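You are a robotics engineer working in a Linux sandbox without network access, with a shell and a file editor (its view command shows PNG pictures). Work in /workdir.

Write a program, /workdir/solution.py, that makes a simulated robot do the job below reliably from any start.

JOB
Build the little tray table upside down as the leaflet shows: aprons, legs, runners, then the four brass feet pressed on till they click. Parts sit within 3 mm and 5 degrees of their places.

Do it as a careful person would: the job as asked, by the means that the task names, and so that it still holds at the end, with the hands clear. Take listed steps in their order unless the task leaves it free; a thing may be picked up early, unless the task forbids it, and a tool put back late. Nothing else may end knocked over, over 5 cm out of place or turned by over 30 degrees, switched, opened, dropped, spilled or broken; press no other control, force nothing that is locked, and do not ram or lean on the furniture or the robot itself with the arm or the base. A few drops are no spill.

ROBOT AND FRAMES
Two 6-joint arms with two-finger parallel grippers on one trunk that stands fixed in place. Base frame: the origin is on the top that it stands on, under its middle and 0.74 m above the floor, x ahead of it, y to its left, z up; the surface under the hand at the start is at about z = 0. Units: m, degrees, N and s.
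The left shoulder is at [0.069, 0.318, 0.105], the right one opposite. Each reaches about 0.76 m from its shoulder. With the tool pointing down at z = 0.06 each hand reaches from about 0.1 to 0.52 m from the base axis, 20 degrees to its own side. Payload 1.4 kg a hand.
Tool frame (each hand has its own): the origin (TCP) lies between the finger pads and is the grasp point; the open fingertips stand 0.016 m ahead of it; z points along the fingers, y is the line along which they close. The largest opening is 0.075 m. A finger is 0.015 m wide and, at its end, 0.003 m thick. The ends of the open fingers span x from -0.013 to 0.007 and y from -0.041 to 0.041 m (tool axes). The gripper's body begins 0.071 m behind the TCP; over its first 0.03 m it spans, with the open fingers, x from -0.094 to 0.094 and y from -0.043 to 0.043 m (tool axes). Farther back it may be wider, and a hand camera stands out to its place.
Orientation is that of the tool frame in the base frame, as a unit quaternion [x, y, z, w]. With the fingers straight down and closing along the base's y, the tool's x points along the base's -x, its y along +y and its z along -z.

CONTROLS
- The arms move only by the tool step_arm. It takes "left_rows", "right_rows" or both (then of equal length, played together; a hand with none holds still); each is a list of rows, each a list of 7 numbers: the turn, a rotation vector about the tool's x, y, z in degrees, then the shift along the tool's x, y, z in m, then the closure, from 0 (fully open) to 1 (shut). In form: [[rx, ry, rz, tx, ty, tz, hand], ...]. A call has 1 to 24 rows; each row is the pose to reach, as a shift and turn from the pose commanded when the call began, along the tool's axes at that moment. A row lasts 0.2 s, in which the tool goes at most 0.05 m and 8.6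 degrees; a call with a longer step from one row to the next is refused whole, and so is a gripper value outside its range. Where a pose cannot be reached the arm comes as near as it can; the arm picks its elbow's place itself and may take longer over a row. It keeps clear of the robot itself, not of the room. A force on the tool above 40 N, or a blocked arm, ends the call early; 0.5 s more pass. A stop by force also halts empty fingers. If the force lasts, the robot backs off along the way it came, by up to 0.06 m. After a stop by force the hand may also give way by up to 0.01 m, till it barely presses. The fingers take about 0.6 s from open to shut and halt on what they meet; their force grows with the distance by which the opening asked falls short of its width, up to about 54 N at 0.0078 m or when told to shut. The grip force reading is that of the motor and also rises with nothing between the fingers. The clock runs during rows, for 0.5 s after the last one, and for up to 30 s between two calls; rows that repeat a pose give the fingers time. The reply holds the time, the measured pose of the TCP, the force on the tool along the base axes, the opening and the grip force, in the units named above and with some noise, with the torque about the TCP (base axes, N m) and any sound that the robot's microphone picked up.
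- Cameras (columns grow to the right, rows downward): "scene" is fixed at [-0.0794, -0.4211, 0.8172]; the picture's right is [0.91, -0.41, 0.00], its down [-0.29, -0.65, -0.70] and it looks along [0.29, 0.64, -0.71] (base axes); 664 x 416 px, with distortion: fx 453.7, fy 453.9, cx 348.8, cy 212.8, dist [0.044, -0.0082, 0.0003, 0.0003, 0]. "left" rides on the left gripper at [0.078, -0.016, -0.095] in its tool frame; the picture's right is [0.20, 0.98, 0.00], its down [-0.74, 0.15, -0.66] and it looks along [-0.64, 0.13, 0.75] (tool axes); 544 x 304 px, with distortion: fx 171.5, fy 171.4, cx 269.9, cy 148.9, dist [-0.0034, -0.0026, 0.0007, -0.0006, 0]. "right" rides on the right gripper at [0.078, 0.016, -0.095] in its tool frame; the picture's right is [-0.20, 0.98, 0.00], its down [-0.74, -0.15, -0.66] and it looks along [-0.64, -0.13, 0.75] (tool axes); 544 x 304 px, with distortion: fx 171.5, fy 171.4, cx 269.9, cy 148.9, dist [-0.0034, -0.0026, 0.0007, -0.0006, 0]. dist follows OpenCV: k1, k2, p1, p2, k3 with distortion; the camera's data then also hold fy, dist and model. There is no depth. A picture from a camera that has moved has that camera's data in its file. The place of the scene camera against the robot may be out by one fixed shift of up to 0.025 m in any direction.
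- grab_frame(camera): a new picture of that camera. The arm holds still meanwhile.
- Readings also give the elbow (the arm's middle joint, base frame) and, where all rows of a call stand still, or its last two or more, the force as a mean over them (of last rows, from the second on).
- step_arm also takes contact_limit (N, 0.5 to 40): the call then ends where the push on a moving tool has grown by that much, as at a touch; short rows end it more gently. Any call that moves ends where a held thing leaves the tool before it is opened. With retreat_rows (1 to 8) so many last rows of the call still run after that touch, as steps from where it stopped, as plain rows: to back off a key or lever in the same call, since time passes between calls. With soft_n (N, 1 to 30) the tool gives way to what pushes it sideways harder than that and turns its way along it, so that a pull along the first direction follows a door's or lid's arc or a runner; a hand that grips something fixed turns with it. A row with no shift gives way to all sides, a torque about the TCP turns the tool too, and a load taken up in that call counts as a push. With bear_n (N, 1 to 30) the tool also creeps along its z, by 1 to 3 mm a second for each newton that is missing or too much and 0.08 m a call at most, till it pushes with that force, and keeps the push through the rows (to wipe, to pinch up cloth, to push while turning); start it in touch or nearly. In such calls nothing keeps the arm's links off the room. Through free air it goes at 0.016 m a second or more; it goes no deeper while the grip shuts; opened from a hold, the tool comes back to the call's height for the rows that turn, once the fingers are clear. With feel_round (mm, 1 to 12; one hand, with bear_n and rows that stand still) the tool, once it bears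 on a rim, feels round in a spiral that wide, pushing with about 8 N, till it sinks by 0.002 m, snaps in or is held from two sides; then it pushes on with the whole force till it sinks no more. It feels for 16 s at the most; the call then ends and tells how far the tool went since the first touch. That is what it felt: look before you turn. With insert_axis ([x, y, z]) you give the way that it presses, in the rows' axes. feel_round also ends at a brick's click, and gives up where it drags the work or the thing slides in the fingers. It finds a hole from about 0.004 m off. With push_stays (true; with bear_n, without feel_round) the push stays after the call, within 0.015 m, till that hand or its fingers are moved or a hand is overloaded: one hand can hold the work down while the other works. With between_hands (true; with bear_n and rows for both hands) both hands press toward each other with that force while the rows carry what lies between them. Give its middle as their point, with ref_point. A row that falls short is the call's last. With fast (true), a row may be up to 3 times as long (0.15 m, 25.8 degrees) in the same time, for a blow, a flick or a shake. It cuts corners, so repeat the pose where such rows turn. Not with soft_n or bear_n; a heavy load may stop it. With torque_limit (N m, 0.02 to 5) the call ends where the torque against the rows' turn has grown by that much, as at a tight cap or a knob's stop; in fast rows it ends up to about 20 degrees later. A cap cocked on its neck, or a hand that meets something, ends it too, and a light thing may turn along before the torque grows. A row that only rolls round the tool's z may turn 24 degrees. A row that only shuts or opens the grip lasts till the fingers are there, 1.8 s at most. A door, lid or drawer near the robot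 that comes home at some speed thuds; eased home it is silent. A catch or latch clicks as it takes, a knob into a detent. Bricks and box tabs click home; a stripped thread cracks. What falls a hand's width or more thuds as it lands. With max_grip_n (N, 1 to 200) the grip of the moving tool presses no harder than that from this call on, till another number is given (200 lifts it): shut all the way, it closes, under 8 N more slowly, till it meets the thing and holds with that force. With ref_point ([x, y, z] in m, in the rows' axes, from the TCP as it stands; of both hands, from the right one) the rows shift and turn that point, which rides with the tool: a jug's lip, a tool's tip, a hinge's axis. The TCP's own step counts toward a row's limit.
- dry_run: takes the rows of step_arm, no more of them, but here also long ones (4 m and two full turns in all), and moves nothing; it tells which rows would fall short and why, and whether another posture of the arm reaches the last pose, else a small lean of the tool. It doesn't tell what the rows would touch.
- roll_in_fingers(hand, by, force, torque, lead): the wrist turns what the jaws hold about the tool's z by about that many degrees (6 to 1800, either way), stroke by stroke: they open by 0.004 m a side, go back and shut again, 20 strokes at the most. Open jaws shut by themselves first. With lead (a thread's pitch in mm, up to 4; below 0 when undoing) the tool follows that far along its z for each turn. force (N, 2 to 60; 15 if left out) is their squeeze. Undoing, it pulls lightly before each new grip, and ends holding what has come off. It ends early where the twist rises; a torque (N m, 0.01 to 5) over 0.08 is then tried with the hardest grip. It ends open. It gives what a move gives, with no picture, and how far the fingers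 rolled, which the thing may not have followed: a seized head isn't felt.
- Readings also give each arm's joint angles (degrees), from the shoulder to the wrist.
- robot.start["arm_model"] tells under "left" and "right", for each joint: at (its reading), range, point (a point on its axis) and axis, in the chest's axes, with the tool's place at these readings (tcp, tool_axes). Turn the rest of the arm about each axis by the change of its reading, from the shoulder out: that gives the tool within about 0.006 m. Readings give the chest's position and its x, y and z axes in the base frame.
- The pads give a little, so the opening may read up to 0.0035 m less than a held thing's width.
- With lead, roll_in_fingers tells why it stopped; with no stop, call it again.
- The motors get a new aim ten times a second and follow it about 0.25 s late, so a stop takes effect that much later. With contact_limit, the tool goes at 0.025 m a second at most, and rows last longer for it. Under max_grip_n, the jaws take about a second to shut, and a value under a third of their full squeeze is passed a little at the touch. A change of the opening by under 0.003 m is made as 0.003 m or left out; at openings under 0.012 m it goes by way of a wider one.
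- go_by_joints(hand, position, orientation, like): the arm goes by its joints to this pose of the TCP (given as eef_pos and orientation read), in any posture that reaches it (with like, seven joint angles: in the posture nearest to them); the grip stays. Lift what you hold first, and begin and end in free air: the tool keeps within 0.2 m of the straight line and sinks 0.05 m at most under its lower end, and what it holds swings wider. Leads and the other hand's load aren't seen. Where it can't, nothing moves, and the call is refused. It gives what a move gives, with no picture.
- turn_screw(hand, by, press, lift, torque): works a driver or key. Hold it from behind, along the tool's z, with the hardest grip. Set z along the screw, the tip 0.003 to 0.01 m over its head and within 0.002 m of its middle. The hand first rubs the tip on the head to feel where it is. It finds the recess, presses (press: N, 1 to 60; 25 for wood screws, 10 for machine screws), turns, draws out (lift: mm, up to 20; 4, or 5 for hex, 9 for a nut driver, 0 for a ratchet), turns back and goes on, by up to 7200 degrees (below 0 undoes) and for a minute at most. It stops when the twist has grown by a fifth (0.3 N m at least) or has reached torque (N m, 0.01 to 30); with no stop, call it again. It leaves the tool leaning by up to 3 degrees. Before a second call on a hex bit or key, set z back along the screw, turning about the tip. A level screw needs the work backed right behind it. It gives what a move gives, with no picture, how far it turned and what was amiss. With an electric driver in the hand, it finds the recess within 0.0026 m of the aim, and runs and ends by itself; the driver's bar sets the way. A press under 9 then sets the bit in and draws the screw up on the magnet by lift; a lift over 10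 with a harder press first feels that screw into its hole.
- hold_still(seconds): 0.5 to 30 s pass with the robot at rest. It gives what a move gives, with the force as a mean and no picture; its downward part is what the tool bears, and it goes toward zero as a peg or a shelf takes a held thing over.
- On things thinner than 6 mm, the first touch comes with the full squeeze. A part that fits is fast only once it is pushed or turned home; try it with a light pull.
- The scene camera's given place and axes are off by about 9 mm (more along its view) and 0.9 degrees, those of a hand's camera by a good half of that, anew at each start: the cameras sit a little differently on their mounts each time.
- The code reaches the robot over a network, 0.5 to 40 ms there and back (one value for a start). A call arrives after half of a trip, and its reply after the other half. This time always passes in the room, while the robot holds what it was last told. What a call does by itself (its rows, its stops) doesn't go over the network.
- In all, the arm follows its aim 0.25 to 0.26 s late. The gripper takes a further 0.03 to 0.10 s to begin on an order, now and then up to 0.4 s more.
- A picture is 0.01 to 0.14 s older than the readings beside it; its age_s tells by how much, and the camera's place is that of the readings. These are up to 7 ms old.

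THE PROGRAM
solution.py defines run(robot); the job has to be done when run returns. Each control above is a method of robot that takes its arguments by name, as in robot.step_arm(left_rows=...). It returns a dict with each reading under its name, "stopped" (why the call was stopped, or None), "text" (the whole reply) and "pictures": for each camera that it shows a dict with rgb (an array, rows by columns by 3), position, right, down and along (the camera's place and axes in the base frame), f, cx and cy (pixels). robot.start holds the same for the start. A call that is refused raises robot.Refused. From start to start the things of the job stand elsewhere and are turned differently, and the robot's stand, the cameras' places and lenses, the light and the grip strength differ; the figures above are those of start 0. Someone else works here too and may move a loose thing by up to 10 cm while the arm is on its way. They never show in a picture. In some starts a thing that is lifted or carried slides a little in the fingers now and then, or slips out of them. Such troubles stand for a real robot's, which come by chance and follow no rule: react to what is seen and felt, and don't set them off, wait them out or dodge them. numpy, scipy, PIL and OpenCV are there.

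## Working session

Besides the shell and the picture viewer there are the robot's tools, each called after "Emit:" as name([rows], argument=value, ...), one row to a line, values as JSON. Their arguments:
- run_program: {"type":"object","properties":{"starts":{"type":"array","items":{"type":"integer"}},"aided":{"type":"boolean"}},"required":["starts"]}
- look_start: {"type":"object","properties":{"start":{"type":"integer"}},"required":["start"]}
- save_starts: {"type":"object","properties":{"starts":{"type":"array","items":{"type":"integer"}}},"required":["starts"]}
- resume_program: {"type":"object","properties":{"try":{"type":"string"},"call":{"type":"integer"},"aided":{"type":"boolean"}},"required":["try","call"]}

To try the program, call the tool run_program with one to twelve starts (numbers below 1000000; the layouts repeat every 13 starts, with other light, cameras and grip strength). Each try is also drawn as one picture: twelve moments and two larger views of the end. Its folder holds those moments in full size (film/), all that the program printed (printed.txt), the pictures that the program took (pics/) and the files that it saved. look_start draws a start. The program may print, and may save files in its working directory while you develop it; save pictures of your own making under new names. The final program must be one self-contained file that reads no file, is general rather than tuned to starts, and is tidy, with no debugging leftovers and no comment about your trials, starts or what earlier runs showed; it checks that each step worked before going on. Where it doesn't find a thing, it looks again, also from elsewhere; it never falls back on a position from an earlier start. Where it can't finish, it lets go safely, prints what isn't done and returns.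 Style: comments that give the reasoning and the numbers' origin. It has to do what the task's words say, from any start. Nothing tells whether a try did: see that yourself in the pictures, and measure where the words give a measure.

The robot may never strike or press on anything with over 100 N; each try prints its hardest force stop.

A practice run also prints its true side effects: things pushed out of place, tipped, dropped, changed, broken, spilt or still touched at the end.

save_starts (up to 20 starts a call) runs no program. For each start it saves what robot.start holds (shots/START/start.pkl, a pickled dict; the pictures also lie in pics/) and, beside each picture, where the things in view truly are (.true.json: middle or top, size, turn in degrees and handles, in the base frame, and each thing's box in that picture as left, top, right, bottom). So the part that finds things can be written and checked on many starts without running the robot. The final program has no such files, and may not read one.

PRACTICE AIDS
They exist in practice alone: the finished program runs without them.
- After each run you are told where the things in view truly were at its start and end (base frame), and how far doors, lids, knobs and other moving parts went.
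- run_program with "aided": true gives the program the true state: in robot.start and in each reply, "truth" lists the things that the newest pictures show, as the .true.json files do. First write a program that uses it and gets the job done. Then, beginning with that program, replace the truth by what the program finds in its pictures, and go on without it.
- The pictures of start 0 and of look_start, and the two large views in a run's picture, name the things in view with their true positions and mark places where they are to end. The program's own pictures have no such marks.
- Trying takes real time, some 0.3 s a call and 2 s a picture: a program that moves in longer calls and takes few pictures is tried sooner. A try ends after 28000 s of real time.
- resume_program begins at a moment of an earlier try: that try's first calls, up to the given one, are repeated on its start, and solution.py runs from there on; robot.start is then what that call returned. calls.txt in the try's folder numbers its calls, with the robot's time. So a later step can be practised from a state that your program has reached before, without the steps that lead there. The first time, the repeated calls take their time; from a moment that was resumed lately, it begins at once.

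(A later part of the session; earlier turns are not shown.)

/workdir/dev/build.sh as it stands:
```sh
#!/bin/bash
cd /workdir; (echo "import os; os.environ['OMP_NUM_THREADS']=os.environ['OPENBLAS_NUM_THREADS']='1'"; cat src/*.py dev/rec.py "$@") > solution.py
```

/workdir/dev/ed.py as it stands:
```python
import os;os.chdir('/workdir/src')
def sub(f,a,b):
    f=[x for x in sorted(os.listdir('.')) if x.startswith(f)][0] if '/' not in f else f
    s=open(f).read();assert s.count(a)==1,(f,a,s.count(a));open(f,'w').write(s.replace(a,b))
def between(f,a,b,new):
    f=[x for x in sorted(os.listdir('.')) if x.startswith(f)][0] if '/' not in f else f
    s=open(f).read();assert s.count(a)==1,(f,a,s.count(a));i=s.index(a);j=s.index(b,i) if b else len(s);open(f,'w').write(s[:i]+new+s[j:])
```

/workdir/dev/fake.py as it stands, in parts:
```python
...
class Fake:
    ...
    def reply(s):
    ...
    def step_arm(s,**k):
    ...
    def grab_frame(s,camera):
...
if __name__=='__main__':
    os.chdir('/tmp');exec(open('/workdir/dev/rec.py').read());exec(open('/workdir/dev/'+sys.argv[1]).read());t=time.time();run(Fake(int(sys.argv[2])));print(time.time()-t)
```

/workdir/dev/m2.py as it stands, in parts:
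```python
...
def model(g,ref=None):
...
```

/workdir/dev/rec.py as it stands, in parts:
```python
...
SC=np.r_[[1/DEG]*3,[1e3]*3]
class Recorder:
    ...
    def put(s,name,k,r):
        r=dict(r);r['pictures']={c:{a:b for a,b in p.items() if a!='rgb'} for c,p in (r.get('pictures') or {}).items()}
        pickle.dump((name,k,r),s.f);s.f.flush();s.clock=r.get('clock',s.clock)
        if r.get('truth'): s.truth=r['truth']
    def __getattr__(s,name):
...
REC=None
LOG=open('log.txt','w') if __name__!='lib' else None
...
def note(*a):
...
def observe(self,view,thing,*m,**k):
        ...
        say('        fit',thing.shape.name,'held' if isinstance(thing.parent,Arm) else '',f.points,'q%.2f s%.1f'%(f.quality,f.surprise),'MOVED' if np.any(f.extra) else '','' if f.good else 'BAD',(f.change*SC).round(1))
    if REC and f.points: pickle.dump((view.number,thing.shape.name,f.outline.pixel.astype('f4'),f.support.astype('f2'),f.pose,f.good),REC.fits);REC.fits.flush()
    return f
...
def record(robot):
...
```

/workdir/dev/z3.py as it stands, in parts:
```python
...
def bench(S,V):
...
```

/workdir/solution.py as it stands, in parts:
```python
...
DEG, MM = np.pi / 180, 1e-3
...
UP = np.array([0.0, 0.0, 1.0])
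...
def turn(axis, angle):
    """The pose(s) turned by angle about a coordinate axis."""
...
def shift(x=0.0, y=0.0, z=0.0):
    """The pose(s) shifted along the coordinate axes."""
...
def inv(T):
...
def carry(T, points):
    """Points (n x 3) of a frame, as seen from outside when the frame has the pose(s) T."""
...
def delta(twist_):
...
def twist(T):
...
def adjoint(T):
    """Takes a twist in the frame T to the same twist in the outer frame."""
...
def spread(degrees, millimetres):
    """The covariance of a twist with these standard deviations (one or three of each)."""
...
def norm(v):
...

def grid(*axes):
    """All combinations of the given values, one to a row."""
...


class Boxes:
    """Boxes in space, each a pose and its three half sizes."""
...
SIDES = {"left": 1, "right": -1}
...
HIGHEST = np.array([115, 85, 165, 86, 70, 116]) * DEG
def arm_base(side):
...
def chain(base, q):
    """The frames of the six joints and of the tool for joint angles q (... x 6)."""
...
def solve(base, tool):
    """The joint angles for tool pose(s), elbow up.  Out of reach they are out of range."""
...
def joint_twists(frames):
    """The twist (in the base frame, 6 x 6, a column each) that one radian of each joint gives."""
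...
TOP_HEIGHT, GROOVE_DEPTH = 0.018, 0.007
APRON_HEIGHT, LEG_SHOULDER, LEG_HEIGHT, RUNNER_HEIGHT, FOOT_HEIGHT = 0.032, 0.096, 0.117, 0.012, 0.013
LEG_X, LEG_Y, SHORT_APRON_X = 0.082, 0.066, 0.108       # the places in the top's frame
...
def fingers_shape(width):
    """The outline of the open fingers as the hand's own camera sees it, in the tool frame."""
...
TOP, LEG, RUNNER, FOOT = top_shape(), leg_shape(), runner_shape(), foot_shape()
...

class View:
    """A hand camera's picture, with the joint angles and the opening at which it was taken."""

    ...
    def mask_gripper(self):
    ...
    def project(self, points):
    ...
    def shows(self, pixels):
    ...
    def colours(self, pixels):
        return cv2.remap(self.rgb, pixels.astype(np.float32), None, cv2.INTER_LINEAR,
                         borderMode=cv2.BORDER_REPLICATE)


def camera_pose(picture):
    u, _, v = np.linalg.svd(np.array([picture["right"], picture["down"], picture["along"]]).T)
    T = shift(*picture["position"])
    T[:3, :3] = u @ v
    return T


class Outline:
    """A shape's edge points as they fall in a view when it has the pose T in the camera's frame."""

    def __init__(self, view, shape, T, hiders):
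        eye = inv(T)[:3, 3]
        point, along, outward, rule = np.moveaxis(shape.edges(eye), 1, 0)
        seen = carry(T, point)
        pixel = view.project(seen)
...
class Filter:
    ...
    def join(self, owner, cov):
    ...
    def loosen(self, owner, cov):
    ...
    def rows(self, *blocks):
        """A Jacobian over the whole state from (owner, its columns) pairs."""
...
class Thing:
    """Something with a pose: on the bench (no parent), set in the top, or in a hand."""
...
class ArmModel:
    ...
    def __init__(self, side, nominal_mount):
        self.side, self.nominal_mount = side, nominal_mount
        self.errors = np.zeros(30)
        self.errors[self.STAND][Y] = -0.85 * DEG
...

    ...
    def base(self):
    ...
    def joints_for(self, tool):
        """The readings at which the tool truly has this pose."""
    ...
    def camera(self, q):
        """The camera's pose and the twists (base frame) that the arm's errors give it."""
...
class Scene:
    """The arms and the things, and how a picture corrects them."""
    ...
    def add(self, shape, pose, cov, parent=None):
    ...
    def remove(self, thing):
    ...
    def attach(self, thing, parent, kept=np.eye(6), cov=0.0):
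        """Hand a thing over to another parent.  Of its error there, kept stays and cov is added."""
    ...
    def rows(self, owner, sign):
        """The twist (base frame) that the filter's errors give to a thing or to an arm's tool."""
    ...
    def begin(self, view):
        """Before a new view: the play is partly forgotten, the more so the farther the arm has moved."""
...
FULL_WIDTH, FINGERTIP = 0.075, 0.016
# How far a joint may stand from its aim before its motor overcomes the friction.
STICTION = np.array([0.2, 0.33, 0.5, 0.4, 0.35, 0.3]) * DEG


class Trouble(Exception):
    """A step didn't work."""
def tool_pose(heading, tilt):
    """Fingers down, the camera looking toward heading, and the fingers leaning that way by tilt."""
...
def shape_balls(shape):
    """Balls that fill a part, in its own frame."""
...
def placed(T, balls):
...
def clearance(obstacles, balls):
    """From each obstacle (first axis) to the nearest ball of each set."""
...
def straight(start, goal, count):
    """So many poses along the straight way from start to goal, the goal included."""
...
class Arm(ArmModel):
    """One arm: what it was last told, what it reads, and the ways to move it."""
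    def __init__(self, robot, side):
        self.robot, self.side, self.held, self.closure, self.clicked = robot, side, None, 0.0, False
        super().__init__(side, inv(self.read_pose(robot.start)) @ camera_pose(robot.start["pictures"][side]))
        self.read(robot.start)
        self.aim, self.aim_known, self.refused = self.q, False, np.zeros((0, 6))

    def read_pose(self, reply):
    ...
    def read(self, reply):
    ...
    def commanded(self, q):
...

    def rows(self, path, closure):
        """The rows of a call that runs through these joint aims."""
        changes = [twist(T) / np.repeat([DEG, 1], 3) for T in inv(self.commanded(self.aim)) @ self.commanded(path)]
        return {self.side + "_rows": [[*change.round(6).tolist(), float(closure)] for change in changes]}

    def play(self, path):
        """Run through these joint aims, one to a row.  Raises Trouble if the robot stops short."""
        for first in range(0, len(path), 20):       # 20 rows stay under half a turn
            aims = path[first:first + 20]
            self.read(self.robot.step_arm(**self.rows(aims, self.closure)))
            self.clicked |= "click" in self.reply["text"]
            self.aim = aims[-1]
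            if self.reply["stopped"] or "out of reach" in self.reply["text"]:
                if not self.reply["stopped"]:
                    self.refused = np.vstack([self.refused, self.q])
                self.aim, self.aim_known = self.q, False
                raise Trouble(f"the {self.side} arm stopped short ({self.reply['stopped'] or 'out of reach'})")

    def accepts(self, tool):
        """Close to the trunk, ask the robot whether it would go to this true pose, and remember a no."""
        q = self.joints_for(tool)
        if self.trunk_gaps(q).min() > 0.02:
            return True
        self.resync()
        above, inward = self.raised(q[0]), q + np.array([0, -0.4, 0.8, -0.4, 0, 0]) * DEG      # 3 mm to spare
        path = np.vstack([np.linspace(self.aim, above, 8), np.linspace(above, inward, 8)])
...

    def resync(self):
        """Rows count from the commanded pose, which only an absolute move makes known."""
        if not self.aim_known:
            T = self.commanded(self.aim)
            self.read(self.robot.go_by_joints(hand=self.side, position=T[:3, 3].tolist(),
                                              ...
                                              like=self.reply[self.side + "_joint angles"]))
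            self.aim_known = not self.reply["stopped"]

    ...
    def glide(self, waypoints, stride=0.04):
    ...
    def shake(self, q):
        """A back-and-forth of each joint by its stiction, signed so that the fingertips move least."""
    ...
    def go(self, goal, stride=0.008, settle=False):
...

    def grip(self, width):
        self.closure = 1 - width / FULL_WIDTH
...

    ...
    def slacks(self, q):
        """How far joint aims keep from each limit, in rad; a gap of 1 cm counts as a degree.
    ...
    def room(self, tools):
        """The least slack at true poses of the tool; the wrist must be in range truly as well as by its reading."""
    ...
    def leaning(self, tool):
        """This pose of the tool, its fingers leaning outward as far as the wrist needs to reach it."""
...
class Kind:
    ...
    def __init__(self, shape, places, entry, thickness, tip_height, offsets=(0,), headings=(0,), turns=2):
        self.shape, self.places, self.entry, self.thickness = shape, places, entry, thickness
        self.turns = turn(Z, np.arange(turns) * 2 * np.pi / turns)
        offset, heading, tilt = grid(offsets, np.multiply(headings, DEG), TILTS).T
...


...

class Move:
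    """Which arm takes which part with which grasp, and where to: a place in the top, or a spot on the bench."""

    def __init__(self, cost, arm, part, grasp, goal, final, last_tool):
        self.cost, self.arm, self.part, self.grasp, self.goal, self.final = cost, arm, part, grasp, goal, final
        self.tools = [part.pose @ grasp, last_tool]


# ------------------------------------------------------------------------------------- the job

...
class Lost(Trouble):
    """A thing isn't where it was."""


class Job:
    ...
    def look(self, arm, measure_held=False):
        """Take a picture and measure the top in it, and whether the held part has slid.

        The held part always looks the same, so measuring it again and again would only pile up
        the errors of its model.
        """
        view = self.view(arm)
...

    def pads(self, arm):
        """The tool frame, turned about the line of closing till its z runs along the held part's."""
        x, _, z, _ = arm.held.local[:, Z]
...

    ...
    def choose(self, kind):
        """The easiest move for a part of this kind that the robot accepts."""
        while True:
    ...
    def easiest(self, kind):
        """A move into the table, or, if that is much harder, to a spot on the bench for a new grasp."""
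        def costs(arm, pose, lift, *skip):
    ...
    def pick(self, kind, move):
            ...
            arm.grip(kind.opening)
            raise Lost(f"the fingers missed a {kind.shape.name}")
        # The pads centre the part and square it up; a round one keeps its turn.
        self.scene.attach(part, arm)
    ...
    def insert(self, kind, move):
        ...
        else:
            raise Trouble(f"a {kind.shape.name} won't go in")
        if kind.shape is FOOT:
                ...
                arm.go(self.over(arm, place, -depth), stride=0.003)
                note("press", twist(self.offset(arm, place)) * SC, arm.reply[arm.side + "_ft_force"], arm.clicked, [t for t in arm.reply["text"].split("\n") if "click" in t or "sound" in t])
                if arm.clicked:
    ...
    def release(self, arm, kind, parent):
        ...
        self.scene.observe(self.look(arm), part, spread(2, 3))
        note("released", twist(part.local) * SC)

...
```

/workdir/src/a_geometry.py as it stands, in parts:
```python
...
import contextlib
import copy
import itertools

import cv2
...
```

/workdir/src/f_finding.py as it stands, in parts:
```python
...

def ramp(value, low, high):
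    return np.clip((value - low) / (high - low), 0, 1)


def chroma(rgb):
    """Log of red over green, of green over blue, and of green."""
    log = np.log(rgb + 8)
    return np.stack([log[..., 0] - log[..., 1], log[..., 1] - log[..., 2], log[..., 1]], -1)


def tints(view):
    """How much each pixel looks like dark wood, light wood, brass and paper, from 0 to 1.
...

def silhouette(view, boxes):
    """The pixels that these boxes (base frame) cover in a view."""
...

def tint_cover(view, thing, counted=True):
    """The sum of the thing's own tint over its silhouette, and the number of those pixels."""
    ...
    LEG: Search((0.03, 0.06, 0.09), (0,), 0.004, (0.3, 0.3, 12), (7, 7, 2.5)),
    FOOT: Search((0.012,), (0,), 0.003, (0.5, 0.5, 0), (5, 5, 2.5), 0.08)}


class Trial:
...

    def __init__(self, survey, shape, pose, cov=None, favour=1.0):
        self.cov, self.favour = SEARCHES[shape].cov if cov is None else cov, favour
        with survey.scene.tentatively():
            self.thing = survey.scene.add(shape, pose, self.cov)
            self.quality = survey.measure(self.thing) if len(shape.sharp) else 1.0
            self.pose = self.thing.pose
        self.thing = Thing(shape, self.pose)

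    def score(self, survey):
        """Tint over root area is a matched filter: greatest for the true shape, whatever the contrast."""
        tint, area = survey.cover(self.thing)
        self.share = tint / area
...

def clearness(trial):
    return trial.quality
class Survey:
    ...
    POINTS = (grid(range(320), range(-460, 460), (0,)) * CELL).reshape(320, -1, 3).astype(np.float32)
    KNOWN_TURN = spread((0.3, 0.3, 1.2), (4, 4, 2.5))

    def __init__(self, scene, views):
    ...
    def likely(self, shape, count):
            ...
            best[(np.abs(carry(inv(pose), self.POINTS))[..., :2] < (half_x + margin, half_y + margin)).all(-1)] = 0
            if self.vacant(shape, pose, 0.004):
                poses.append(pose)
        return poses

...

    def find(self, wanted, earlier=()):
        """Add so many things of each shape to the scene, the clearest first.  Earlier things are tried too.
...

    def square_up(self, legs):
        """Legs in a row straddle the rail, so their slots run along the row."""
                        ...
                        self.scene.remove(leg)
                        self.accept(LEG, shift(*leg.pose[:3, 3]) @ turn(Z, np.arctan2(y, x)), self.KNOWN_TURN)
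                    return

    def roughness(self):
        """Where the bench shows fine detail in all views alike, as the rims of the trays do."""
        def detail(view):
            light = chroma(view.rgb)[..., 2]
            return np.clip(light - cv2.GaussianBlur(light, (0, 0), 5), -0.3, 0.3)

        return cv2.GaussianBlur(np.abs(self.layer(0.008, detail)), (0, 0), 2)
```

View /workdir/pics/013_start13.png

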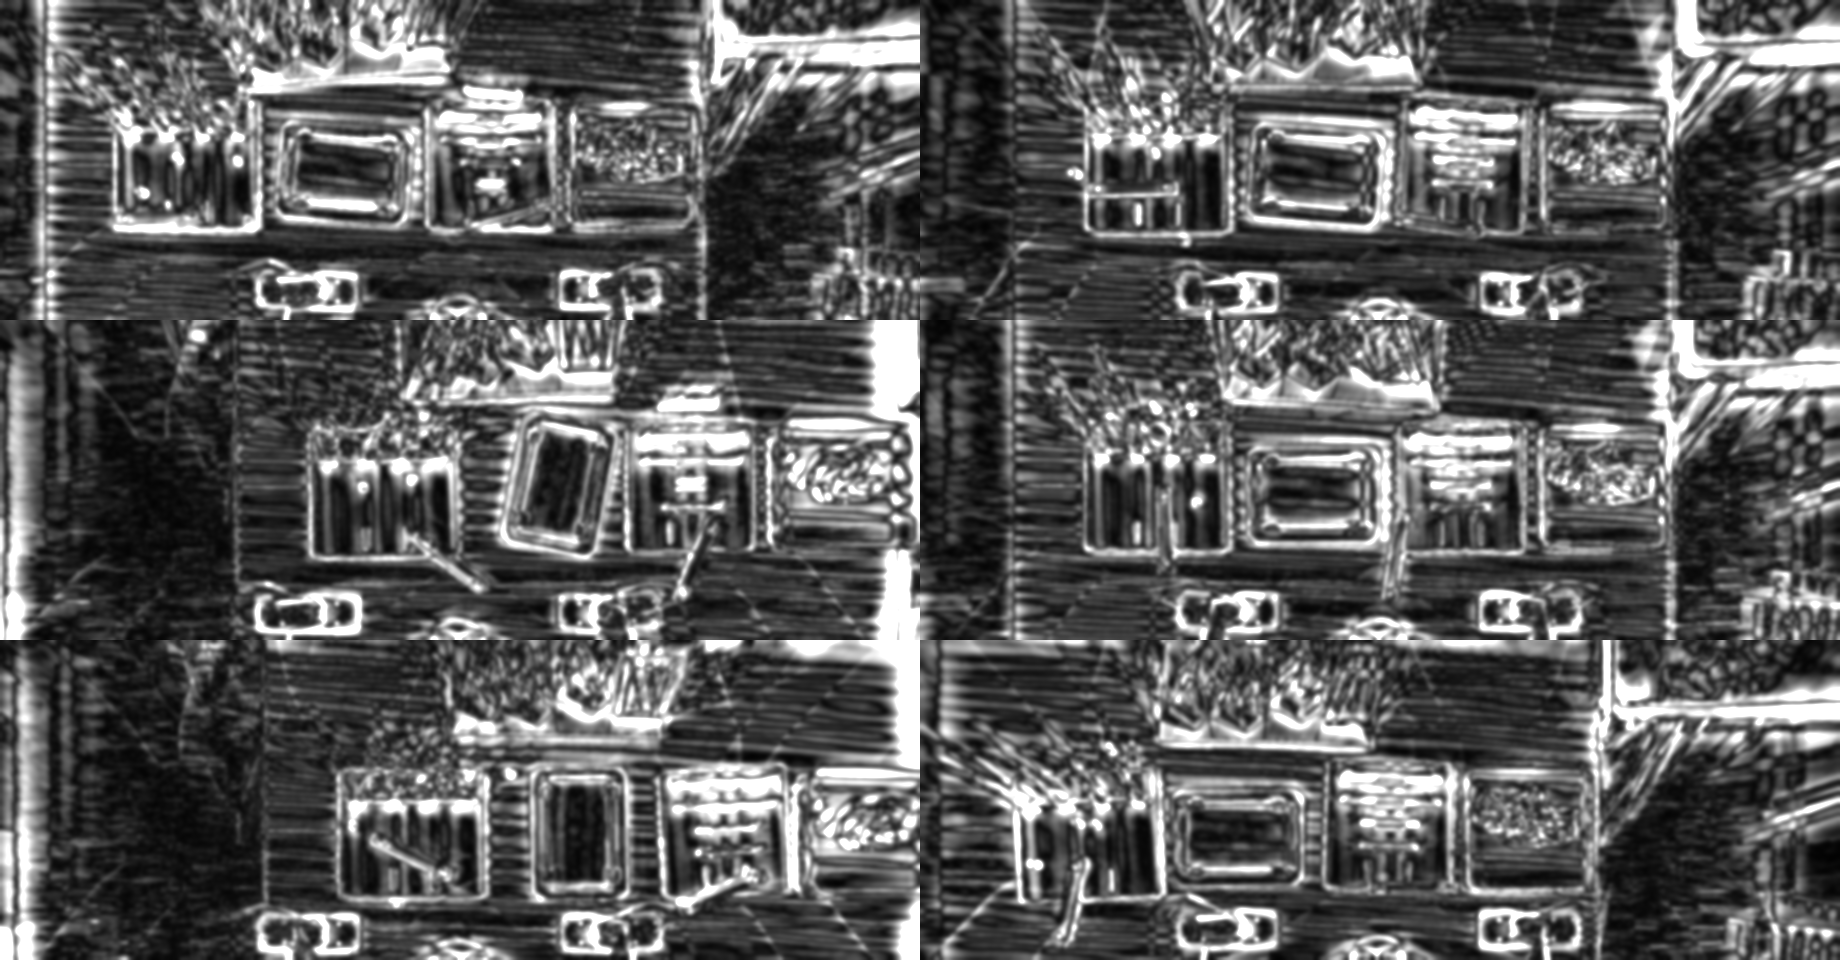

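```bash
cd /workdir/dev && cat > /tmp/e.py <<'E'
import sys;sys.path.insert(0,'/workdir/dev')
from ed import *
sub('a_','import copy\n','import copy\nimport functools\n')
sub('a_','def grid(*axes):','''def ramp(value, low, high):
    return np.clip((value - low) / (high - low), 0, 1)


def grid(*axes):''')
between('f_','def ramp(','def silhouette','')
sub('c_','class View:','''def chroma(rgb):
    """Log of red over green, of green over blue, and of green."""
    log = np.log(rgb + 8)
    return np.stack([log[..., 0] - log[..., 1], log[..., 1] - log[..., 2], log[..., 1]], -1)


class View:''')
sub('c_','''                         borderMode=cv2.BORDER_REPLICATE)
''','''                         borderMode=cv2.BORDER_REPLICATE)

    @functools.cached_property
    def tints(self):
        """How much each pixel looks like dark wood, light wood, brass, bamboo and paper, from 0 to 1.

        Colours are taken relative to the bench, which cancels the camera's cast.  As (u, v) these
        five then measure about (0.32, 0.1), (0.15, 0.27), (0.13, 0.6), (0.04, 0.22) and (-0.12, -0.22).
        """
        u, v, light = np.moveaxis(chroma(self.rgb) - self.arm.bench_colour, -1, 0)
        red = ramp(u - 0.6 * v, 0.06, 0.18)
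        return np.stack([red * ramp(v, -0.3, -0.15),
                         ramp(u + 0.6 * v, 0.08, 0.22) * ramp(u - 0.3 * v, 0, 0.04) * (1 - red),
                         ramp(v - 1.7 * u, 0.1, 0.3) * ramp(v, 0.2, 0.45),
                         ramp(v - 1.7 * u, 0.05, 0.12) * ramp(v, 0.08, 0.16),
                         ramp(-v, 0.08, 0.18) * ramp(-u, 0, 0.06) * ramp(light, -0.3, 0)], -1).astype(np.float32)
''')
sub('d_','''        self.side, self.nominal_mount = side, nominal_mount
''','''        self.side, self.nominal_mount, self.bench_colour = side, nominal_mount, None
''')
sub('f_','def tint_cover(','''def bench_colour(views):
    """The median colour of the work area in these views, most of which is bare bench and trays."""
    points, colours = grid(np.arange(0.08, 0.46, 0.01), np.arange(-0.55, 0.55, 0.01), (0,)), []
    for view in views:
        seen = carry(inv(view.arm.camera(view.q)[0]), points)
        pixels = view.project(seen)
        colours.append(view.colours(pixels[None])[0, view.shows(pixels) & (seen[:, 2] > 0.03)])
    return np.median(chroma(np.vstack(colours)), 0)


def tint_cover(''')
# hints may stand in the top
sub('f_','''        self.cov, self.favour = SEARCHES[shape].cov if cov is None else cov, favour
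        with survey.scene.tentatively():
            self.thing = survey.scene.add(shape, pose, self.cov)
            self.quality = survey.measure(self.thing) if len(shape.sharp) else 1.0
            self.pose = self.thing.pose
        self.thing = Thing(shape, self.pose)
''','''        self.shape, self.hinted = shape, hinted
        self.cov = KNOWN_TURN if hinted else SEARCHES[shape].cov
        with survey.scene.tentatively():
            thing = survey.scene.add(shape, pose, self.cov)
            self.quality = survey.measure(thing) if len(shape.sharp) else 1.0
            self.pose = thing.pose
''')
sub('f_','def __init__(self, survey, shape, pose, cov=None, favour=1.0):','def __init__(self, survey, shape, pose, hinted=False):')
between('f_','        tint, area = survey.cover(self.thing)','def clearness','''        tint, area = survey.cover(Thing(self.shape, self.pose))
        self.share = tint / area
        if tint < SEARCHES[self.shape].least_share * area or not (self.hinted or survey.vacant(self.shape, self.pose)):
            return 0.0
        return (1.2 if self.hinted else 1) * self.quality * tint / np.sqrt(area)


''')
sub('f_','''    KNOWN_TURN = spread((0.3, 0.3, 1.2), (4, 4, 2.5))
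''','')
sub('f_','''(5, 5, 2.5), 0.08)}
''','''(5, 5, 2.5), 0.08)}
KNOWN_TURN = spread((0.3, 0.3, 1.2), (4, 4, 2.5))
''')
between('f_','    def find(self','    def square_up','''    def find(self, wanted, hints=()):
        """Add so many things of each shape to the scene, the clearest first.  The hints are tried too.

        Each thing found takes its pixels out of the search, which lets fainter ones stand out in the next round.
        """
        wanted, found = dict(wanted), []
        trials = [Trial(self, hint.shape, hint.pose, hinted=True) for hint in hints if wanted.get(hint.shape)]
        for least_quality in (0.48, 0.3):
            trials += [self.best_trial(shape, pose) for shape, count in wanted.items() if count
                       for pose in self.likely(shape, 2 * count + 1)]
            while True:
                scores = {trial: trial.score(self) for trial in trials
                          if wanted[trial.shape] and trial.quality > least_quality}
                best = max(scores, key=scores.get, default=None)
                if not scores.get(best):
                    break
                note("found", best.shape.name, best.pose[:3, 3] / MM, best.quality, best.share, scores[best], best.hinted)
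                found.append(self.accept(best.shape, best.pose, best.cov))
                wanted[best.shape] -= 1
        return found

''')
sub('f_','self.KNOWN_TURN)\n                    return','KNOWN_TURN)\n                    return')
sub('f_','''            if self.vacant(shape, pose, 0.004):
                poses.append(pose)
''','''            # What doesn't fit on the bench there may lie on the top.
            poses += [pose for pose in (pose, shift(z=TOP_HEIGHT) @ pose) if self.vacant(shape, pose, 0.004)][:1]
''')
between('f_','    def roughness','','''    def roughness(self):
        """Where the bench shows fine detail in all views alike, as the rims of the trays do, from 0 to 1."""
        def detail(view):
            light = chroma(view.rgb)[..., 2]
            return np.clip(light - cv2.GaussianBlur(light, (0, 0), 5), -0.3, 0.3)

        # The grain of the bench stays under 0.03.
        rough = ramp(cv2.GaussianBlur(np.abs(self.layer(0.008, detail)), (0, 0), 2), 0.025, 0.1)

        def at(points):
            cells = np.rint((points - self.POINTS[0, 0]) / self.CELL).astype(int)
            return rough[cells[..., X].clip(0, len(rough) - 1), cells[..., Y].clip(0, rough.shape[1] - 1)]

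        return at


''')
# ---- motion
sub('e_','''STICTION = np.array([0.2, 0.33, 0.5, 0.4, 0.35, 0.3]) * DEG
''','''STICTION = np.array([0.2, 0.33, 0.5, 0.4, 0.35, 0.3]) * DEG
STIFFNESS = np.array([80, 80, 80, 10, 10, 10])      # N m/rad: force readings against how far the joints give
''')
sub('e_','self.robot, self.side, self.held, self.closure, self.clicked = robot, side, None, 0.0, False','self.robot, self.side, self.held, self.closure, self.snapped = robot, side, None, 0.0, False')
sub('e_','''        self.aim, self.aim_known, self.refused = self.q, False, np.zeros((0, 6))
''','''        self.aim = self.sent = self.q
        self.sent_known, self.refused = False, np.zeros((0, 6))
        self.lag, self.lag_looks = np.zeros(6), 0
''')
between('e_','    def rows(self, path','    def accepts','''    def rows(self, path, closure):
        """The rows of a call that runs through these joint aims."""
        changes = inv(self.commanded(self.sent)) @ self.commanded(path - self.lag)
        changes = [twist(T) / np.repeat([DEG, 1], 3) for T in changes]
        return {self.side + "_rows": [[*change.round(6).tolist(), float(closure)] for change in changes]}

    def play(self, path):
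        """Run through these joint aims, one to a row.  Raises Trouble if the robot stops short."""
        for first in range(0, len(path), 20):       # 20 rows stay under half a turn
            aims = path[first:first + 20]
            self.read(self.robot.step_arm(**self.rows(aims, self.closure)))
            self.snapped |= any(sound in str(self.reply.get("heard")) for sound in ("snap", "click"))
            self.aim, self.sent = aims[-1], aims[-1] - self.lag
            if self.reply["stopped"] or "out of reach" in self.reply["text"]:
                if not self.reply["stopped"]:
                    self.refused = np.vstack([self.refused, self.q])
                self.aim, self.sent, self.sent_known = self.q, self.q, False
                raise Trouble(f"the {self.side} arm stopped short ({self.reply['stopped'] or 'out of reach'})")

    def learn_lag(self):
        """Settled in free air, the arm rests up to a millimetre off its aim, and much the same nearby."""
        self.lag_looks += 1
        self.lag = self.lag + np.clip(self.q - self.sent - self.lag, -STICTION, STICTION) / (self.lag_looks + 0.3)

''')
sub('e_','''        if not self.aim_known:
            T = self.commanded(self.aim)''','''        if not self.sent_known:
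            T = self.commanded(self.sent)''')
sub('e_','self.aim_known = not self.reply["stopped"]','self.sent_known = not self.reply["stopped"]')
sub('e_','''    def grip(self, width):''','''    def press(self, tool, point, newtons):
        """Press straight down on a point that the tool meets at this pose.

        Aiming lower would do it too, but the soft joints would then push aside nearly as hard.
        """
        q = self.joints_for(tool)
        twists = joint_twists(chain(self.base(), q + self.errors[self.OFFSET]))
        torques = twists.T @ np.r_[np.cross(point, -UP), -UP] * newtons
        self.play(np.linspace(self.aim, q + torques / STIFFNESS, 6)[1:])

    def grip(self, width):''')
between('g_','class Move:','','''class Move:
    """Which arm takes which part with which grasp, and where to: a place in the top, or a spot on the bench."""

    def __init__(self, cost, arm, part, grasp, goal, final, last_tool):
        self.cost, self.arm, self.part, self.grasp, self.goal, self.final = cost, arm, part, grasp, goal, final
        self.tools = [last_tool] if arm.held else [part.pose @ grasp, last_tool]


''')
sub('g_','''        self.turns = turn(Z''','''        self.tip_height, half = tip_height, shape.boxes[0][1]
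        self.corners = grid((half[X], -half[X]), (half[Y], -half[Y]), (0,))
        self.turns = turn(Z''')
E
python3 /tmp/e.py
cat > ../src/h_work.py <<'E'
# ------------------------------------------------------------------------------------- the job

NUDGE = spread((0, 0, 3), (3, 3, 0))                # a part on the bench that isn't quite where it was seen
TOP_NUDGE = spread((0, 0, 1), (2, 2, 0))
LEAN = spread((0.25, 0.25, 0), (0.2, 0.2, 0))       # a leg has play in its pocket: about 0.5 mm at the peg
HOVER = 0.003
TALLEST = 0.125                                     # a leg on its rail; the hands stay above it while they search

# Rings of viewpoints round each arm's base: radii to try, the tool's tilt and spin, and the swings.
INNER_RINGS = (((0.17,), 12, 30, range(75, -76, -50)), ((0.29,), 16, 30, range(-62, 76, 33)))
OUTER_RING = (((0.4, 0.36, 0.32), 8, 85, range(-45, 56, 25)),)


class Lost(Trouble):
    """A thing isn't where it was."""


class Job:
    def __init__(self, robot):
        self.robot, self.rng, self.kinds = robot, np.random.default_rng(0), kinds()
        self.arms = [Arm(robot, side) for side in SIDES]
        self.scene, self.top, self.roughness = Scene(self.arms), None, None
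        self.surveys = self.setbacks = 0
        self.regrasp, self.bad_spots = False, []

    # What is where

    def other(self, arm):
        return self.arms[arm is self.arms[0]]

    def parts(self, shape, parent):
        return [thing for thing in self.scene.things if thing.shape is shape and thing.parent is parent]

    def free_places(self, kind):
        taken = [part.local[:3, 3] for part in self.parts(kind.shape, self.top)] if self.top else []
        return [place for place in kind.places if all(norm(place[:3, 3] - spot) > 0.02 for spot in taken)]

    def obstacles(self, *skip):
        """The bench, the pole and the arms' feet, and all things but these."""
        boxes = [(shift(z=-1), (2, 2, 1)), (shift(), (0.025, 0.025, 1)), (shift(), (0.05, 0.05, 0.08))]
        boxes += [(arm.base() @ shift(z=-0.05), (0.04, 0.04, 0.07)) for arm in self.arms]
        return boxes + [box for thing in self.scene.things if thing not in skip for box in thing.boxes()]

    def surroundings(self, arm, floor):
        """What a travelling arm keeps away from: also the other arm, and all below the floor's height."""
        other = self.other(arm)
        boxes = [(shift(*ball[:3]), [0.9 * ball[3]] * 3) for ball in other.balls(other.q) if ball[3] > 0.02]
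        return Boxes(boxes + self.obstacles(arm.held) + [(shift(), (2, 2, floor))])

    # Getting about

    def travel(self, arm, aim, floor=0.04):
        """Go round everything to a joint aim; the usual floor clears the trays' rims and racks."""
        arm.resync()
        arm.lag, arm.lag_looks = np.zeros(6), 0
        arm.glide(arm.route(aim, self.surroundings(arm, floor), self.rng))

    def travel_to_first(self, arm, aims, floor=0.04):
        """Go to the first of these joint aims that is in range and well clear.  Tells whether there was one."""
        aims = np.array(aims)
        gaps = clearance(self.surroundings(arm, floor), arm.balls(aims)).min(0)
        usable = aims[(arm.slacks(aims).min(-1) > -0.5 * DEG) & (gaps > 0.015)]
        if len(usable):
            self.travel(arm, usable[0], floor)
        return len(usable) > 0

    def park(self, arm):
        aim = np.array([90 * SIDES[arm.side], -5, 80, 80, 0, 0]) * DEG
        if np.abs(arm.aim - aim).max() > 2 * DEG:
            self.travel(arm, aim, floor=0.075)

    def rise(self, arm, height):
        """Straight up, as far as that is in range without leaning, then on up."""
        goal, path = shift(z=height) @ arm.pose, straight(arm.pose, shift(z=height) @ arm.pose, 10)
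        upright = path[np.cumprod(arm.room(path) > -DEG) > 0]
        if 0 < len(upright) < len(path):
            arm.go(upright[-1])
        arm.go(goal if len(upright) == len(path) else arm.leaning(goal))

    # Looking

    def view(self, arm):
        view = View(self.robot.grab_frame(camera=arm.side)["pictures"][arm.side], arm, arm.width)
        arm.q = view.q
        return view

    def look(self, arm, measure_held=False):
        """Take a picture and measure the top in it, and whether the held part has slid.

        The held part always looks the same, so measuring it again and again would only pile up
        the errors of its model.
        """
        view = self.view(arm)
        view.mask_gripper()
        self.scene.begin(view)
        view.top_fit = self.scene.observe(view, self.top, TOP_NUDGE, quality=0.55)
        if arm.held:
            into = adjoint(inv(arm.held.local) @ self.pads(arm))
            slide = into @ spread((0.2, 4, 0.2), (2.5, 0.2, 3)) @ into.T
            if not self.scene.observe(view, arm.held, slide, only_moves=not measure_held).good:
                self.scene.observe(view, arm.held, 16 * slide, quality=0.5, only_moves=True)
        return view

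    def pads(self, arm):
        """The tool frame, turned about the line of closing till its z runs along the held part's."""
        x, _, z, _ = arm.held.local[:, Z]
        return turn(Y, np.arctan2(x, z))

    def look_from_aside(self, arm, part, tool):
        """Look from behind this pose of the tool and turned aside, which shows what a view along the part hides."""
        middle, aims = shift(*part.pose[:3, 3]), []
        for back in (0.06, 0.09, 0.13):
            both = [middle @ turn(Z, angle * DEG) @ inv(middle) @ tool @ shift(z=-back) for angle in (45, -45)]
            aims += sorted((arm.joints_for(arm.leaning(pose)) for pose in both), key=lambda aim: abs(aim[5]))
        self.travel_to_first(arm, aims)
        return self.look(arm)

    def check(self, view, part, move=NUDGE):
        """Measure a part in a view.  Raises Lost if neither its edges nor its colour are there."""
        fit = self.scene.observe(view, part, move, quality=0.3)
        tint, area = tint_cover(view, part)
        note("check", part.shape.name, fit.points, fit.quality, fit.good, tint / (area + 1), area)
        seen = tint >= SEARCHES[part.shape].least_share * area
        if area > 60 and not (seen or fit.good and fit.quality > 0.5):
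            raise Lost(f"a {part.shape.name} isn't where it was")
        return fit

    # Finding everything

    def wake(self):
        """Get both hands up, and measure how each camera sits by the look of its open fingers."""
        for arm in self.arms:
            self.rise(arm, 0.05)
            arm.glide([arm.raised(arm.q[0])])
            self.travel(arm, arm.raised(SIDES[arm.side] * 70 * DEG), TALLEST)
            self.scene.observe(self.view(arm), Thing(fingers_shape(FULL_WIDTH), np.eye(4), arm))

    def look_round(self, rings):
        """Views from rings round both arms; each survey after the first takes them from other places."""
        views = []
        for arm in self.arms:
            side, sign = SIDES[arm.side], (-1) ** self.surveys
            self.park(self.other(arm))
            if not arm.held:
                arm.grip(0.004)         # shut fingers hide less
            for radii, tilt, spin, swings in rings:
                for swing in np.array(swings) + self.rng.uniform(-15, 15) * (self.surveys > 0):
                    ring = arm_base(arm.side) @ turn(Z, side * swing * DEG) @ shift(radii, 0, 0.135 if arm.held else 0.075)
                    aims, sign = solve(arm.base(), ring @ tool_pose(0, tilt * DEG)), -sign
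                    aims[:, 3] = np.minimum(aims[:, 3], HIGHEST[3] - 2 * DEG)
                    aims[:, 4:] = sign * side * np.array([8, -spin]) * DEG
                    if self.travel_to_first(arm, aims, TALLEST):
                        views.append(self.view(arm))
                        views[-1].mask_gripper()
                        if arm.held:
                            views[-1].open[silhouette(views[-1], arm.held.boxes())] = 0
            self.park(arm)
            if arm.bench_colour is None:
                arm.bench_colour = bench_colour([view for view in views if view.arm is arm])
        return views

    def find_top(self, survey):
        """Find the top anew.  If it has been moved, what is already set in it moves along."""
        if self.top is None:
            self.top, = survey.find({TOP: 1}) or [None]
        else:
            old, self.top.local = self.top.local, shift(z=-1)       # out of the way of the search
            trials = [Trial(survey, TOP, pose) for pose in survey.likely(TOP, 1)]
            self.top.local = old
            for trial in trials:
                pose = min(trial.pose, trial.pose @ turn(Z, np.pi), key=lambda T: norm(twist(inv(old) @ T)[:3]))
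                change = twist(inv(old) @ pose)
                if trial.quality > 0.5 and (norm(change[3:]) > 0.008 or norm(change[:3]) > 2 * DEG):
                    self.top.local = pose
                    self.scene.attach(self.top, None, np.zeros((6, 6)), KNOWN_TURN * np.diag([0, 0, 1, 1, 1, 0]))
            self.scene.filter.loosen(self.top, TOP_NUDGE)
            survey.measure(self.top)
        if self.top is None:
            raise Lost("the top is nowhere to be seen")

    def take_stock(self):
        """Look the whole bench over and find all that is loose on it afresh."""
        survey = Survey(self.scene, self.look_round(INNER_RINGS))
        self.surveys += 1
        hints = [thing for thing in self.scene.things if thing.parent is None and thing is not self.top]
        for thing in hints:
            self.scene.remove(thing)
        self.find_top(survey)
        survey.find({LEAFLET: 1, BASKET: 1}, hints)
        survey.views += self.look_round(OUTER_RING)         # this one comes near the leaflet
        for part in [part for part in self.scene.things if part.parent is self.top and part.shape is not FOOT]:
            tint, area = survey.cover(part)
            if area > 300 and tint < 0.15 * area:
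                self.scene.remove(part)
        # A part that slipped from the fingers over its place may have fallen in.
        kind = self.next_kind()
        hints += [Thing(kind.shape, self.top.pose @ place) for place in self.free_places(kind) if self.surveys > 1]
        for tint in (LIGHT_WOOD, DARK_WOOD, BRASS):
            survey.find({kind.shape: len(kind.places) - sum(thing.shape is kind.shape for thing in self.scene.things)
                         for kind in self.kinds if kind.shape.tint == tint}, hints)
        survey.square_up([leg for leg in self.parts(LEG, None) if leg.pose[Z, 3] < 0.008])
        for part in self.parts(kind.shape, None):
            if kind.shape is not FOOT and self.seated(kind, part):
                self.scene.attach(part, self.top)
        self.roughness = survey.roughness()

    # Choosing the next move

    def next_kind(self):
        """The first of the leaflet's steps that isn't done."""
        return next((kind for kind in self.kinds if self.free_places(kind)), None)

    def choose(self, kind):
        """The easiest move for a part of this kind that the robot accepts."""
        while True:
            move = self.easiest(kind)
            if move.cost == np.inf:
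                raise Trouble(f"no {kind.shape.name} can be brought to its place")
            if all(move.arm.accepts(tool) for tool in move.tools):
                return move

    def easiest(self, kind):
        """A move into the table, or, if that is much harder, to a spot on the bench for a new grasp."""
        def costs(arm, pose, lift, skip=None, held=False):
            tools = pose @ (grasps if held else kind.grasps)
            cost = strain(arm, tools, lift, kind.opening, Boxes(self.obstacles(skip, *carried)))
            # After a setback chance has a say, so that the same thing isn't tried over and over.
            return cost + (0 if held and carried else kind.dislike) + self.setbacks * self.rng.random(cost.shape)

        def best(puts, frame, final):
            for (arm, part), take in takes.items():
                for goal, put in puts[arm]:
                    k = (take.min(0) + put.min(0)).argmin()
                    first, last = take[:, k].argmin(), put[:, k].argmin()
                    yield Move(take[first, k] + put[last, k], arm, part, grasps[first, k], goal @ kind.turns[last],
                               final, frame @ goal @ grasps[last, k])

        def into_table(arm, held):
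            return [(place, costs(arm, self.top.pose @ place, kind.entry + HOVER, held=held))
                    for place in self.free_places(kind)]

        carried = [arm.held for arm in self.arms if arm.held]
        if carried:
            grasps, takes = kind.turns[:, None] @ inv(carried[0].local), {(carried[0].parent, carried[0]): np.zeros((1, 1))}
        else:
            grasps = kind.grasps
            takes = {(arm, part): costs(arm, part.pose, 0.022, part) + self.under_fingertips(kind, part)
                     for arm in self.arms for part in self.parts(kind.shape, None)}
        if not takes:
            raise Lost(f"no {kind.shape.name} is in sight")
        arms = {arm for arm, _ in takes}
        moves = list(best({arm: into_table(arm, True) for arm in arms}, self.top.pose, True))
        for move in moves:
            move.cost += 50 * self.regrasp
        if min(move.cost for move in moves) > 6:
            puts, stops = {arm: into_table(arm, False) for arm in self.arms}, {arm: [] for arm in arms}
            for spot, doubt in self.spots(kind):
                there = {arm: costs(arm, spot, 0.022) for arm in self.arms}
                onward = min((there[arm].min(0) + put.min(0)).min() for arm in self.arms for _, put in puts[arm])
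                for arm in arms:
                    stops[arm].append((spot, (costs(arm, spot, 0.022, held=True) if carried else there[arm]) + onward + doubt + 2))
            moves += best(stops, np.eye(4), False)
        return min(moves, key=lambda move: move.cost)

    def under_fingertips(self, kind, part):
        """The cost of each grasp for bringing the fingertips down where a tray's rim may be."""
        if kind.tip_height > 0.01:
            return 0.0
        tips = grid((-TIP_HALF, 0, TIP_HALF), np.outer((1, -1), kind.opening / 2 + np.array([0.002, 0.006])).ravel(), (FINGERTIP,))
        return 3 * self.roughness(carry(part.pose @ kind.grasps, tips)).mean(-1)

    def spots(self, kind, count=16):
        """Clear, smooth spots on the bench between the arms, each with the cost of doubting that."""
        x, y, yaw = grid(np.arange(0.1, 0.4, 0.02), np.arange(-0.2, 0.21, 0.04), (0, 90 * DEG)).T
        poses = shift(x, y) @ turn(Z, yaw)
        half = kind.corners[0] + 0.008
        under = carry(poses, grid(np.linspace(-half[X], half[X], 40), np.linspace(-half[Y], half[Y], 7), (0,)))
        doubt = 8 * np.percentile(self.roughness(under), 92, axis=1)
        boxes = self.obstacles(*(arm.held for arm in self.arms))[1:] + [(T, (0.02, 0.02, 0.02)) for T in self.bad_spots]
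        clear = clearance(Boxes(boxes), placed(poses, shape_balls(kind.shape))).min(0) > 0.015
        order = np.argsort(doubt + np.hypot(x - 0.15, y) / 0.15)
        return [(poses[k], doubt[k]) for k in order if clear[k]][:count]

    # Picking

    def pick(self, kind, move):
        arm, part = move.arm, move.part
        self.park(self.other(arm))
        arm.grip(kind.opening)
        self.scene.filter.loosen(part, spread((0, 0, 0.7), (2, 2, 1.5)))
        self.check(self.look_from_aside(arm, part, part.pose @ move.grasp), part)
        self.travel(arm, arm.joints_for(arm.leaning(shift(z=0.08 if kind.shape is LEG else 0.05) @ part.pose @ move.grasp)))
        arm.go(arm.leaning(shift(z=0.032) @ part.pose @ move.grasp), settle=True)
        self.check(self.look(arm), part)
        arm.learn_lag()
        for _ in range(2):
            arm.go(part.pose @ move.grasp, settle=True)
            self.scene.observe(self.look(arm), part, NUDGE, quality=0.3)
            miss = arm.pose[:3, 3] - (part.pose @ move.grasp)[:3, 3]
            note("at part", miss / MM)
            if miss[Z] > 0.004:
                raise Trouble(f"something is in the fingers' way at a {kind.shape.name}")
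            arm.learn_lag()
            if norm(miss) < 0.0012:
                break
        arm.grip(0)
        if abs(arm.width - kind.thickness + 0.001) > 0.003:     # the pads give by about 1 mm
            arm.grip(kind.opening)
            raise Lost(f"the fingers missed a {kind.shape.name}")
        self.take_over(arm, part, move.grasp)
        self.rise(arm, 0.04)
        self.look(arm, measure_held=True)

    def take_over(self, arm, part, grasp):
        """The pads centre the part and square it up; a round one keeps its turn."""
        self.scene.attach(part, arm)
        arm.held, self.regrasp = part, False
        pads, kept = self.pads(arm), np.diag([0, 1, part.shape in (LEG, FOOT), 1, 0, 1])
        into = adjoint(inv(part.local) @ pads)
        part.local = pads @ delta(kept @ twist(inv(pads) @ part.local @ grasp @ pads)) @ inv(grasp @ pads)
        self.scene.attach(part, arm, into @ kept @ np.linalg.inv(into),
                          into @ spread((0.4, 0.15, 0.45), (0.3, 0.4, 0.3)) @ into.T)

    # Putting in

    def offset(self, part, place):
        """The part's pose as seen from its place."""
        return inv(self.top.pose @ place) @ part.pose

    def corner_offsets(self, kind, part, place):
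        return carry(self.offset(part, place), kind.corners) - kind.corners

    def seated(self, kind, part):
        """Whether a part is at a free place of its kind, within what the job allows."""
        for place, like in itertools.product(self.free_places(kind), kind.turns):
            change = twist(self.offset(part, place @ like))
            if norm(change[:3]) < 4.5 * DEG and norm(change[3:]) < 0.003:
                return self.corner_offsets(kind, part, place @ like)[:, Z].max() < 0.0045
        return False

    def over(self, arm, place, height):
        return self.top.pose @ place @ shift(z=height) @ inv(arm.held.local)

    def sight_place(self, arm, kind, place, measure_held=False):
        """Look at a place.  Gives it as it truly is: for runners and feet, moved along with the legs' pegs."""
        view = self.look(arm, measure_held)
        if view.top_fit.points > 40 and not view.top_fit.good and view.top_fit.quality < 0.5:
            raise Lost("the top isn't where it was")
        leans = []
        for leg in self.parts(LEG, self.top) if kind.shape in (RUNNER, FOOT) else ():
            if (np.abs((inv(place) @ leg.local)[:2, 3]) < kind.corners[0, :2]).all():
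                self.scene.filter.loosen(leg, LEAN)
                self.scene.observe(view, leg, 16 * LEAN)
                peg = (leg.local @ shift(z=LEG_HEIGHT))[:2, 3]
                leans.append(np.clip(peg - np.sign(peg) * (LEG_X, LEG_Y), -0.004, 0.004))
                note("peg", leans[-1] / MM)
        return shift(*np.mean(leans or [(0, 0)], 0)) @ place

    def lower(self, arm, kind, place, heights, sway=0.0):
        """Down through these heights with a shake, swaying and twisting by so much.  Gives the height reached."""
        k = np.arange(len(heights))
        sways = shift(sway * np.cos(k), sway * np.sin(k)) @ turn(Z, sway / kind.corners[0, X] * np.sin(0.7 * k))
        aims = np.array([arm.joints_for(self.over(arm, place @ T, height)) for T, height in zip(sways, heights)])
        aims += arm.shake(aims[0]) * 1.5 * (-1.0) ** k[:, None]
        arm.play(np.vstack([aims, arm.joints_for(self.over(arm, place, heights[-1]))]))
        note("lowered", twist(self.offset(arm.held, place)) * SC)
        return self.offset(arm.held, place)[Z, 3]

    def insert(self, kind, move):
        arm, part = move.arm, move.part
        self.park(self.other(arm))
        self.travel(arm, arm.joints_for(arm.leaning(self.over(arm, move.goal, kind.entry + 0.025))))
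        place = self.sight_place(arm, kind, move.goal, measure_held=kind.shape is not LEG)
        level, arm.snapped = kind.entry, False
        # If it sticks, it is tried on a widening spiral, and turned either way by its play.
        for attempt, play in enumerate((0, 0, 1, -1, 0, 1, -1, 2, -2, 0)):
            radius = 0.0009 * np.sqrt(max(attempt - 1, 0))
            aside = (shift(radius * np.cos(2.4 * attempt), radius * np.sin(2.4 * attempt))
                     @ turn(Z, play * 0.0006 / kind.corners[0, X]))
            for _ in range(3):
                arm.go(self.over(arm, place @ aside, level + HOVER), settle=True)
                place = self.sight_place(arm, kind, move.goal)
                arm.learn_lag()
                note("seen", attempt, twist(self.offset(part, place @ aside)) * SC)
                if norm(self.corner_offsets(kind, part, place @ aside)[:, :2]).max() < 0.0012:
                    break
            heights = np.linspace(level + HOVER, level - 0.005, 12)
            if self.lower(arm, kind, place @ aside, heights, 0.0007 * (attempt > 0)) < level - 0.002:
                self.lower(arm, kind, place, np.linspace(level - 0.005, -0.004, 6 + int(level / 0.003)))
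            self.look(arm)
            height = self.corner_offsets(kind, part, place)[:, Z].max()
            note("down", twist(self.offset(part, place)) * SC, height / MM)
            if kind.shape is FOOT:
                if height < level - 0.003 and self.press_home(arm, place):
                    break
            elif height < 0.0035:
                break
            level = GROOVE_DEPTH if kind.shape is LEG and height < 0.02 else kind.entry
        else:
            raise Trouble(f"a {kind.shape.name} won't go in")
        if kind.shape is FOOT:      # the click says more than the pictures
            self.scene.attach(part, self.top)
            part.local = place
            self.let_go(arm, kind)
        else:
            self.scene.attach(part, None, cov=spread(0.7, 0.7))
            self.let_go(arm, kind)
            fit = self.check(self.look_from_aside(arm, part, move.tools[-1]), part, spread(2, 3))
            note("released", twist(self.offset(part, place)) * SC, self.seated(kind, part))
            if not self.seated(kind, part):
                raise Trouble(f"a {kind.shape.name} isn't seated")
            self.scene.attach(part, self.top)
        self.setbacks = 0

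    def press_home(self, arm, place):
        """Press a foot ever harder till it clicks; that takes 12 to 18 N, and the robot stops at 40."""
        for newtons in (10, 15, 20, 25, 30):
            if not arm.snapped:
                with contextlib.suppress(Trouble):
                    arm.press(self.over(arm, place, -0.001), (self.top.pose @ place)[:3, 3], newtons)
                note("press", newtons, twist(self.offset(arm.held, place)) * SC, arm.reply[arm.side + "_ft_force"], arm.snapped)
        return arm.snapped

    def put_down(self, kind, move):
        arm, part = move.arm, move.part
        self.park(self.other(arm))
        self.travel(arm, arm.joints_for(arm.leaning(shift(z=0.04) @ move.goal @ inv(part.local))))
        self.look(arm)
        # The bench and a tray's floor will do, but not a rim or a rack, which are 15 mm high.
        for height, stride in ((0.006, 0.005), (-0.003, 0.002)):
            arm.go(shift(z=height) @ move.goal @ inv(part.local), stride, settle=height < 0)
            note("put", twist(inv(move.goal) @ part.pose) * SC)
            if part.pose[Z, 3] > max(height + 0.005, 0.008):
                self.bad_spots.append(move.goal)
                raise Trouble("something is in the way on the bench")
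        self.scene.attach(part, None, cov=spread(0.7, 0.7))
        self.let_go(arm, kind)

    def let_go(self, arm, kind):
        """Take the push off, open, and rise."""
        arm.held = None
        arm.glide([arm.q])
        arm.grip(kind.opening)
        self.rise(arm, 0.065 if kind.shape is LEG else 0.03)

    # The whole of it

    def recover(self, trouble):
        """Get the hands clear, and find out how things stand."""
        self.setbacks += 1
        self.regrasp = not isinstance(trouble, Lost) and any(arm.held for arm in self.arms)
        for arm in self.arms:
            if arm.pose[Z, 3] < 0.2:
                self.rise(arm, 0.05)
            if arm.held and arm.width < 0.004:
                self.scene.remove(arm.held)
                arm.held, self.regrasp = None, False
        self.take_stock()

    def build(self):
        """Work till the table stands, or till one step has failed five times over."""
        self.wake()
        trouble = None
        for _ in range(80):         # about 30 moves are needed
            try:
                if trouble:
                    self.recover(trouble)
                elif self.roughness is None:
                    self.take_stock()
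                trouble, kind = None, self.next_kind()
                if kind is None:
                    return
                move = self.choose(kind)
                note("MOVE", kind.shape.name, move.arm.side, "held" if move.arm.held else "", move.part.pose[:3, 3] / MM, move.goal[:3, 3] / MM, move.final, move.cost, twist(inv(tool_pose(0, 0)) @ move.grasp) * SC)
                step = self.pick if not move.arm.held else self.insert if move.final else self.put_down
                step(kind, move)
            except (Trouble, self.robot.Refused) as error:
                print("Setback:", error)
                note("SETBACK", error)
                trouble = error
                if self.setbacks >= 5:
                    return

    def finish(self):
        """Set down what is still held, take the hands away, and tell what isn't done."""
        for arm in self.arms:
            with contextlib.suppress(Trouble, self.robot.Refused):
                if arm.pose[Z, 3] < 0.2:
                    self.rise(arm, 0.05)
                if arm.held:
                    kind = next(kind for kind in self.kinds if kind.shape is arm.held.shape)
                    self.regrasp = True
                    move = self.choose(kind)
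                    if not move.final:
                        self.put_down(kind, move)
                self.park(arm)
        missing = [f"{len(self.free_places(kind))} x {kind.shape.name}" for kind in self.kinds if self.free_places(kind)]
        print("Not fitted: " + ", ".join(missing) if missing else "The table is built.")


def run(robot):
    job = Job(robot)
    job.build()
    job.finish()
E
python3 - <<'E'
import re
s=open('/workdir/dev/rec.py').read()
i=s.index('KIND={')
s=s[:i]+'''_take=Job.take_stock
def take_stock(self):
    v=REC.verbose;REC.verbose=False;t=time.process_time()
    try:_take(self)
    finally:REC.verbose=v
    note('STOCK',len(self.scene.things),'cpu',time.process_time()-t)
Job.take_stock=take_stock
_run=run
def run(robot):
    robot=record(robot);robot.verbose=True
    try:_run(robot)
    except Exception:traceback.print_exc(file=LOG);traceback.print_exc()
    robot.grab_frame(camera='scene');print('clock',robot.clock,'cpu',round(time.process_time()))
'''
s=s.replace("if REC and f.points: pickle","if REC and REC.verbose and f.points: pickle")
s=s.replace("s.clock=r.get('clock',s.clock)","s.clock=r.get('clock',s.clock)\n        if r.get('heard') and 'snap' not in r['heard'] or r.get('stopped'):note('HEARD',r.get('heard'),r.get('stopped'))")
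open('/workdir/dev/rec.py','w').write(s)
E
cp ../solution.py /tmp/sol013.py; bash build.sh && cd .. && python3 -c "
import ast;ast.parse(open('solution.py').read())" && python3 -m pyflakes solution.py 2>&1 | head; wc -l solution.py
```

```text
python3.13: No module named pyflakes
1910 solution.pyTraceback (most recent call last):
  File "<stdin>", line 3, in <module>
ValueError: substring not found
```

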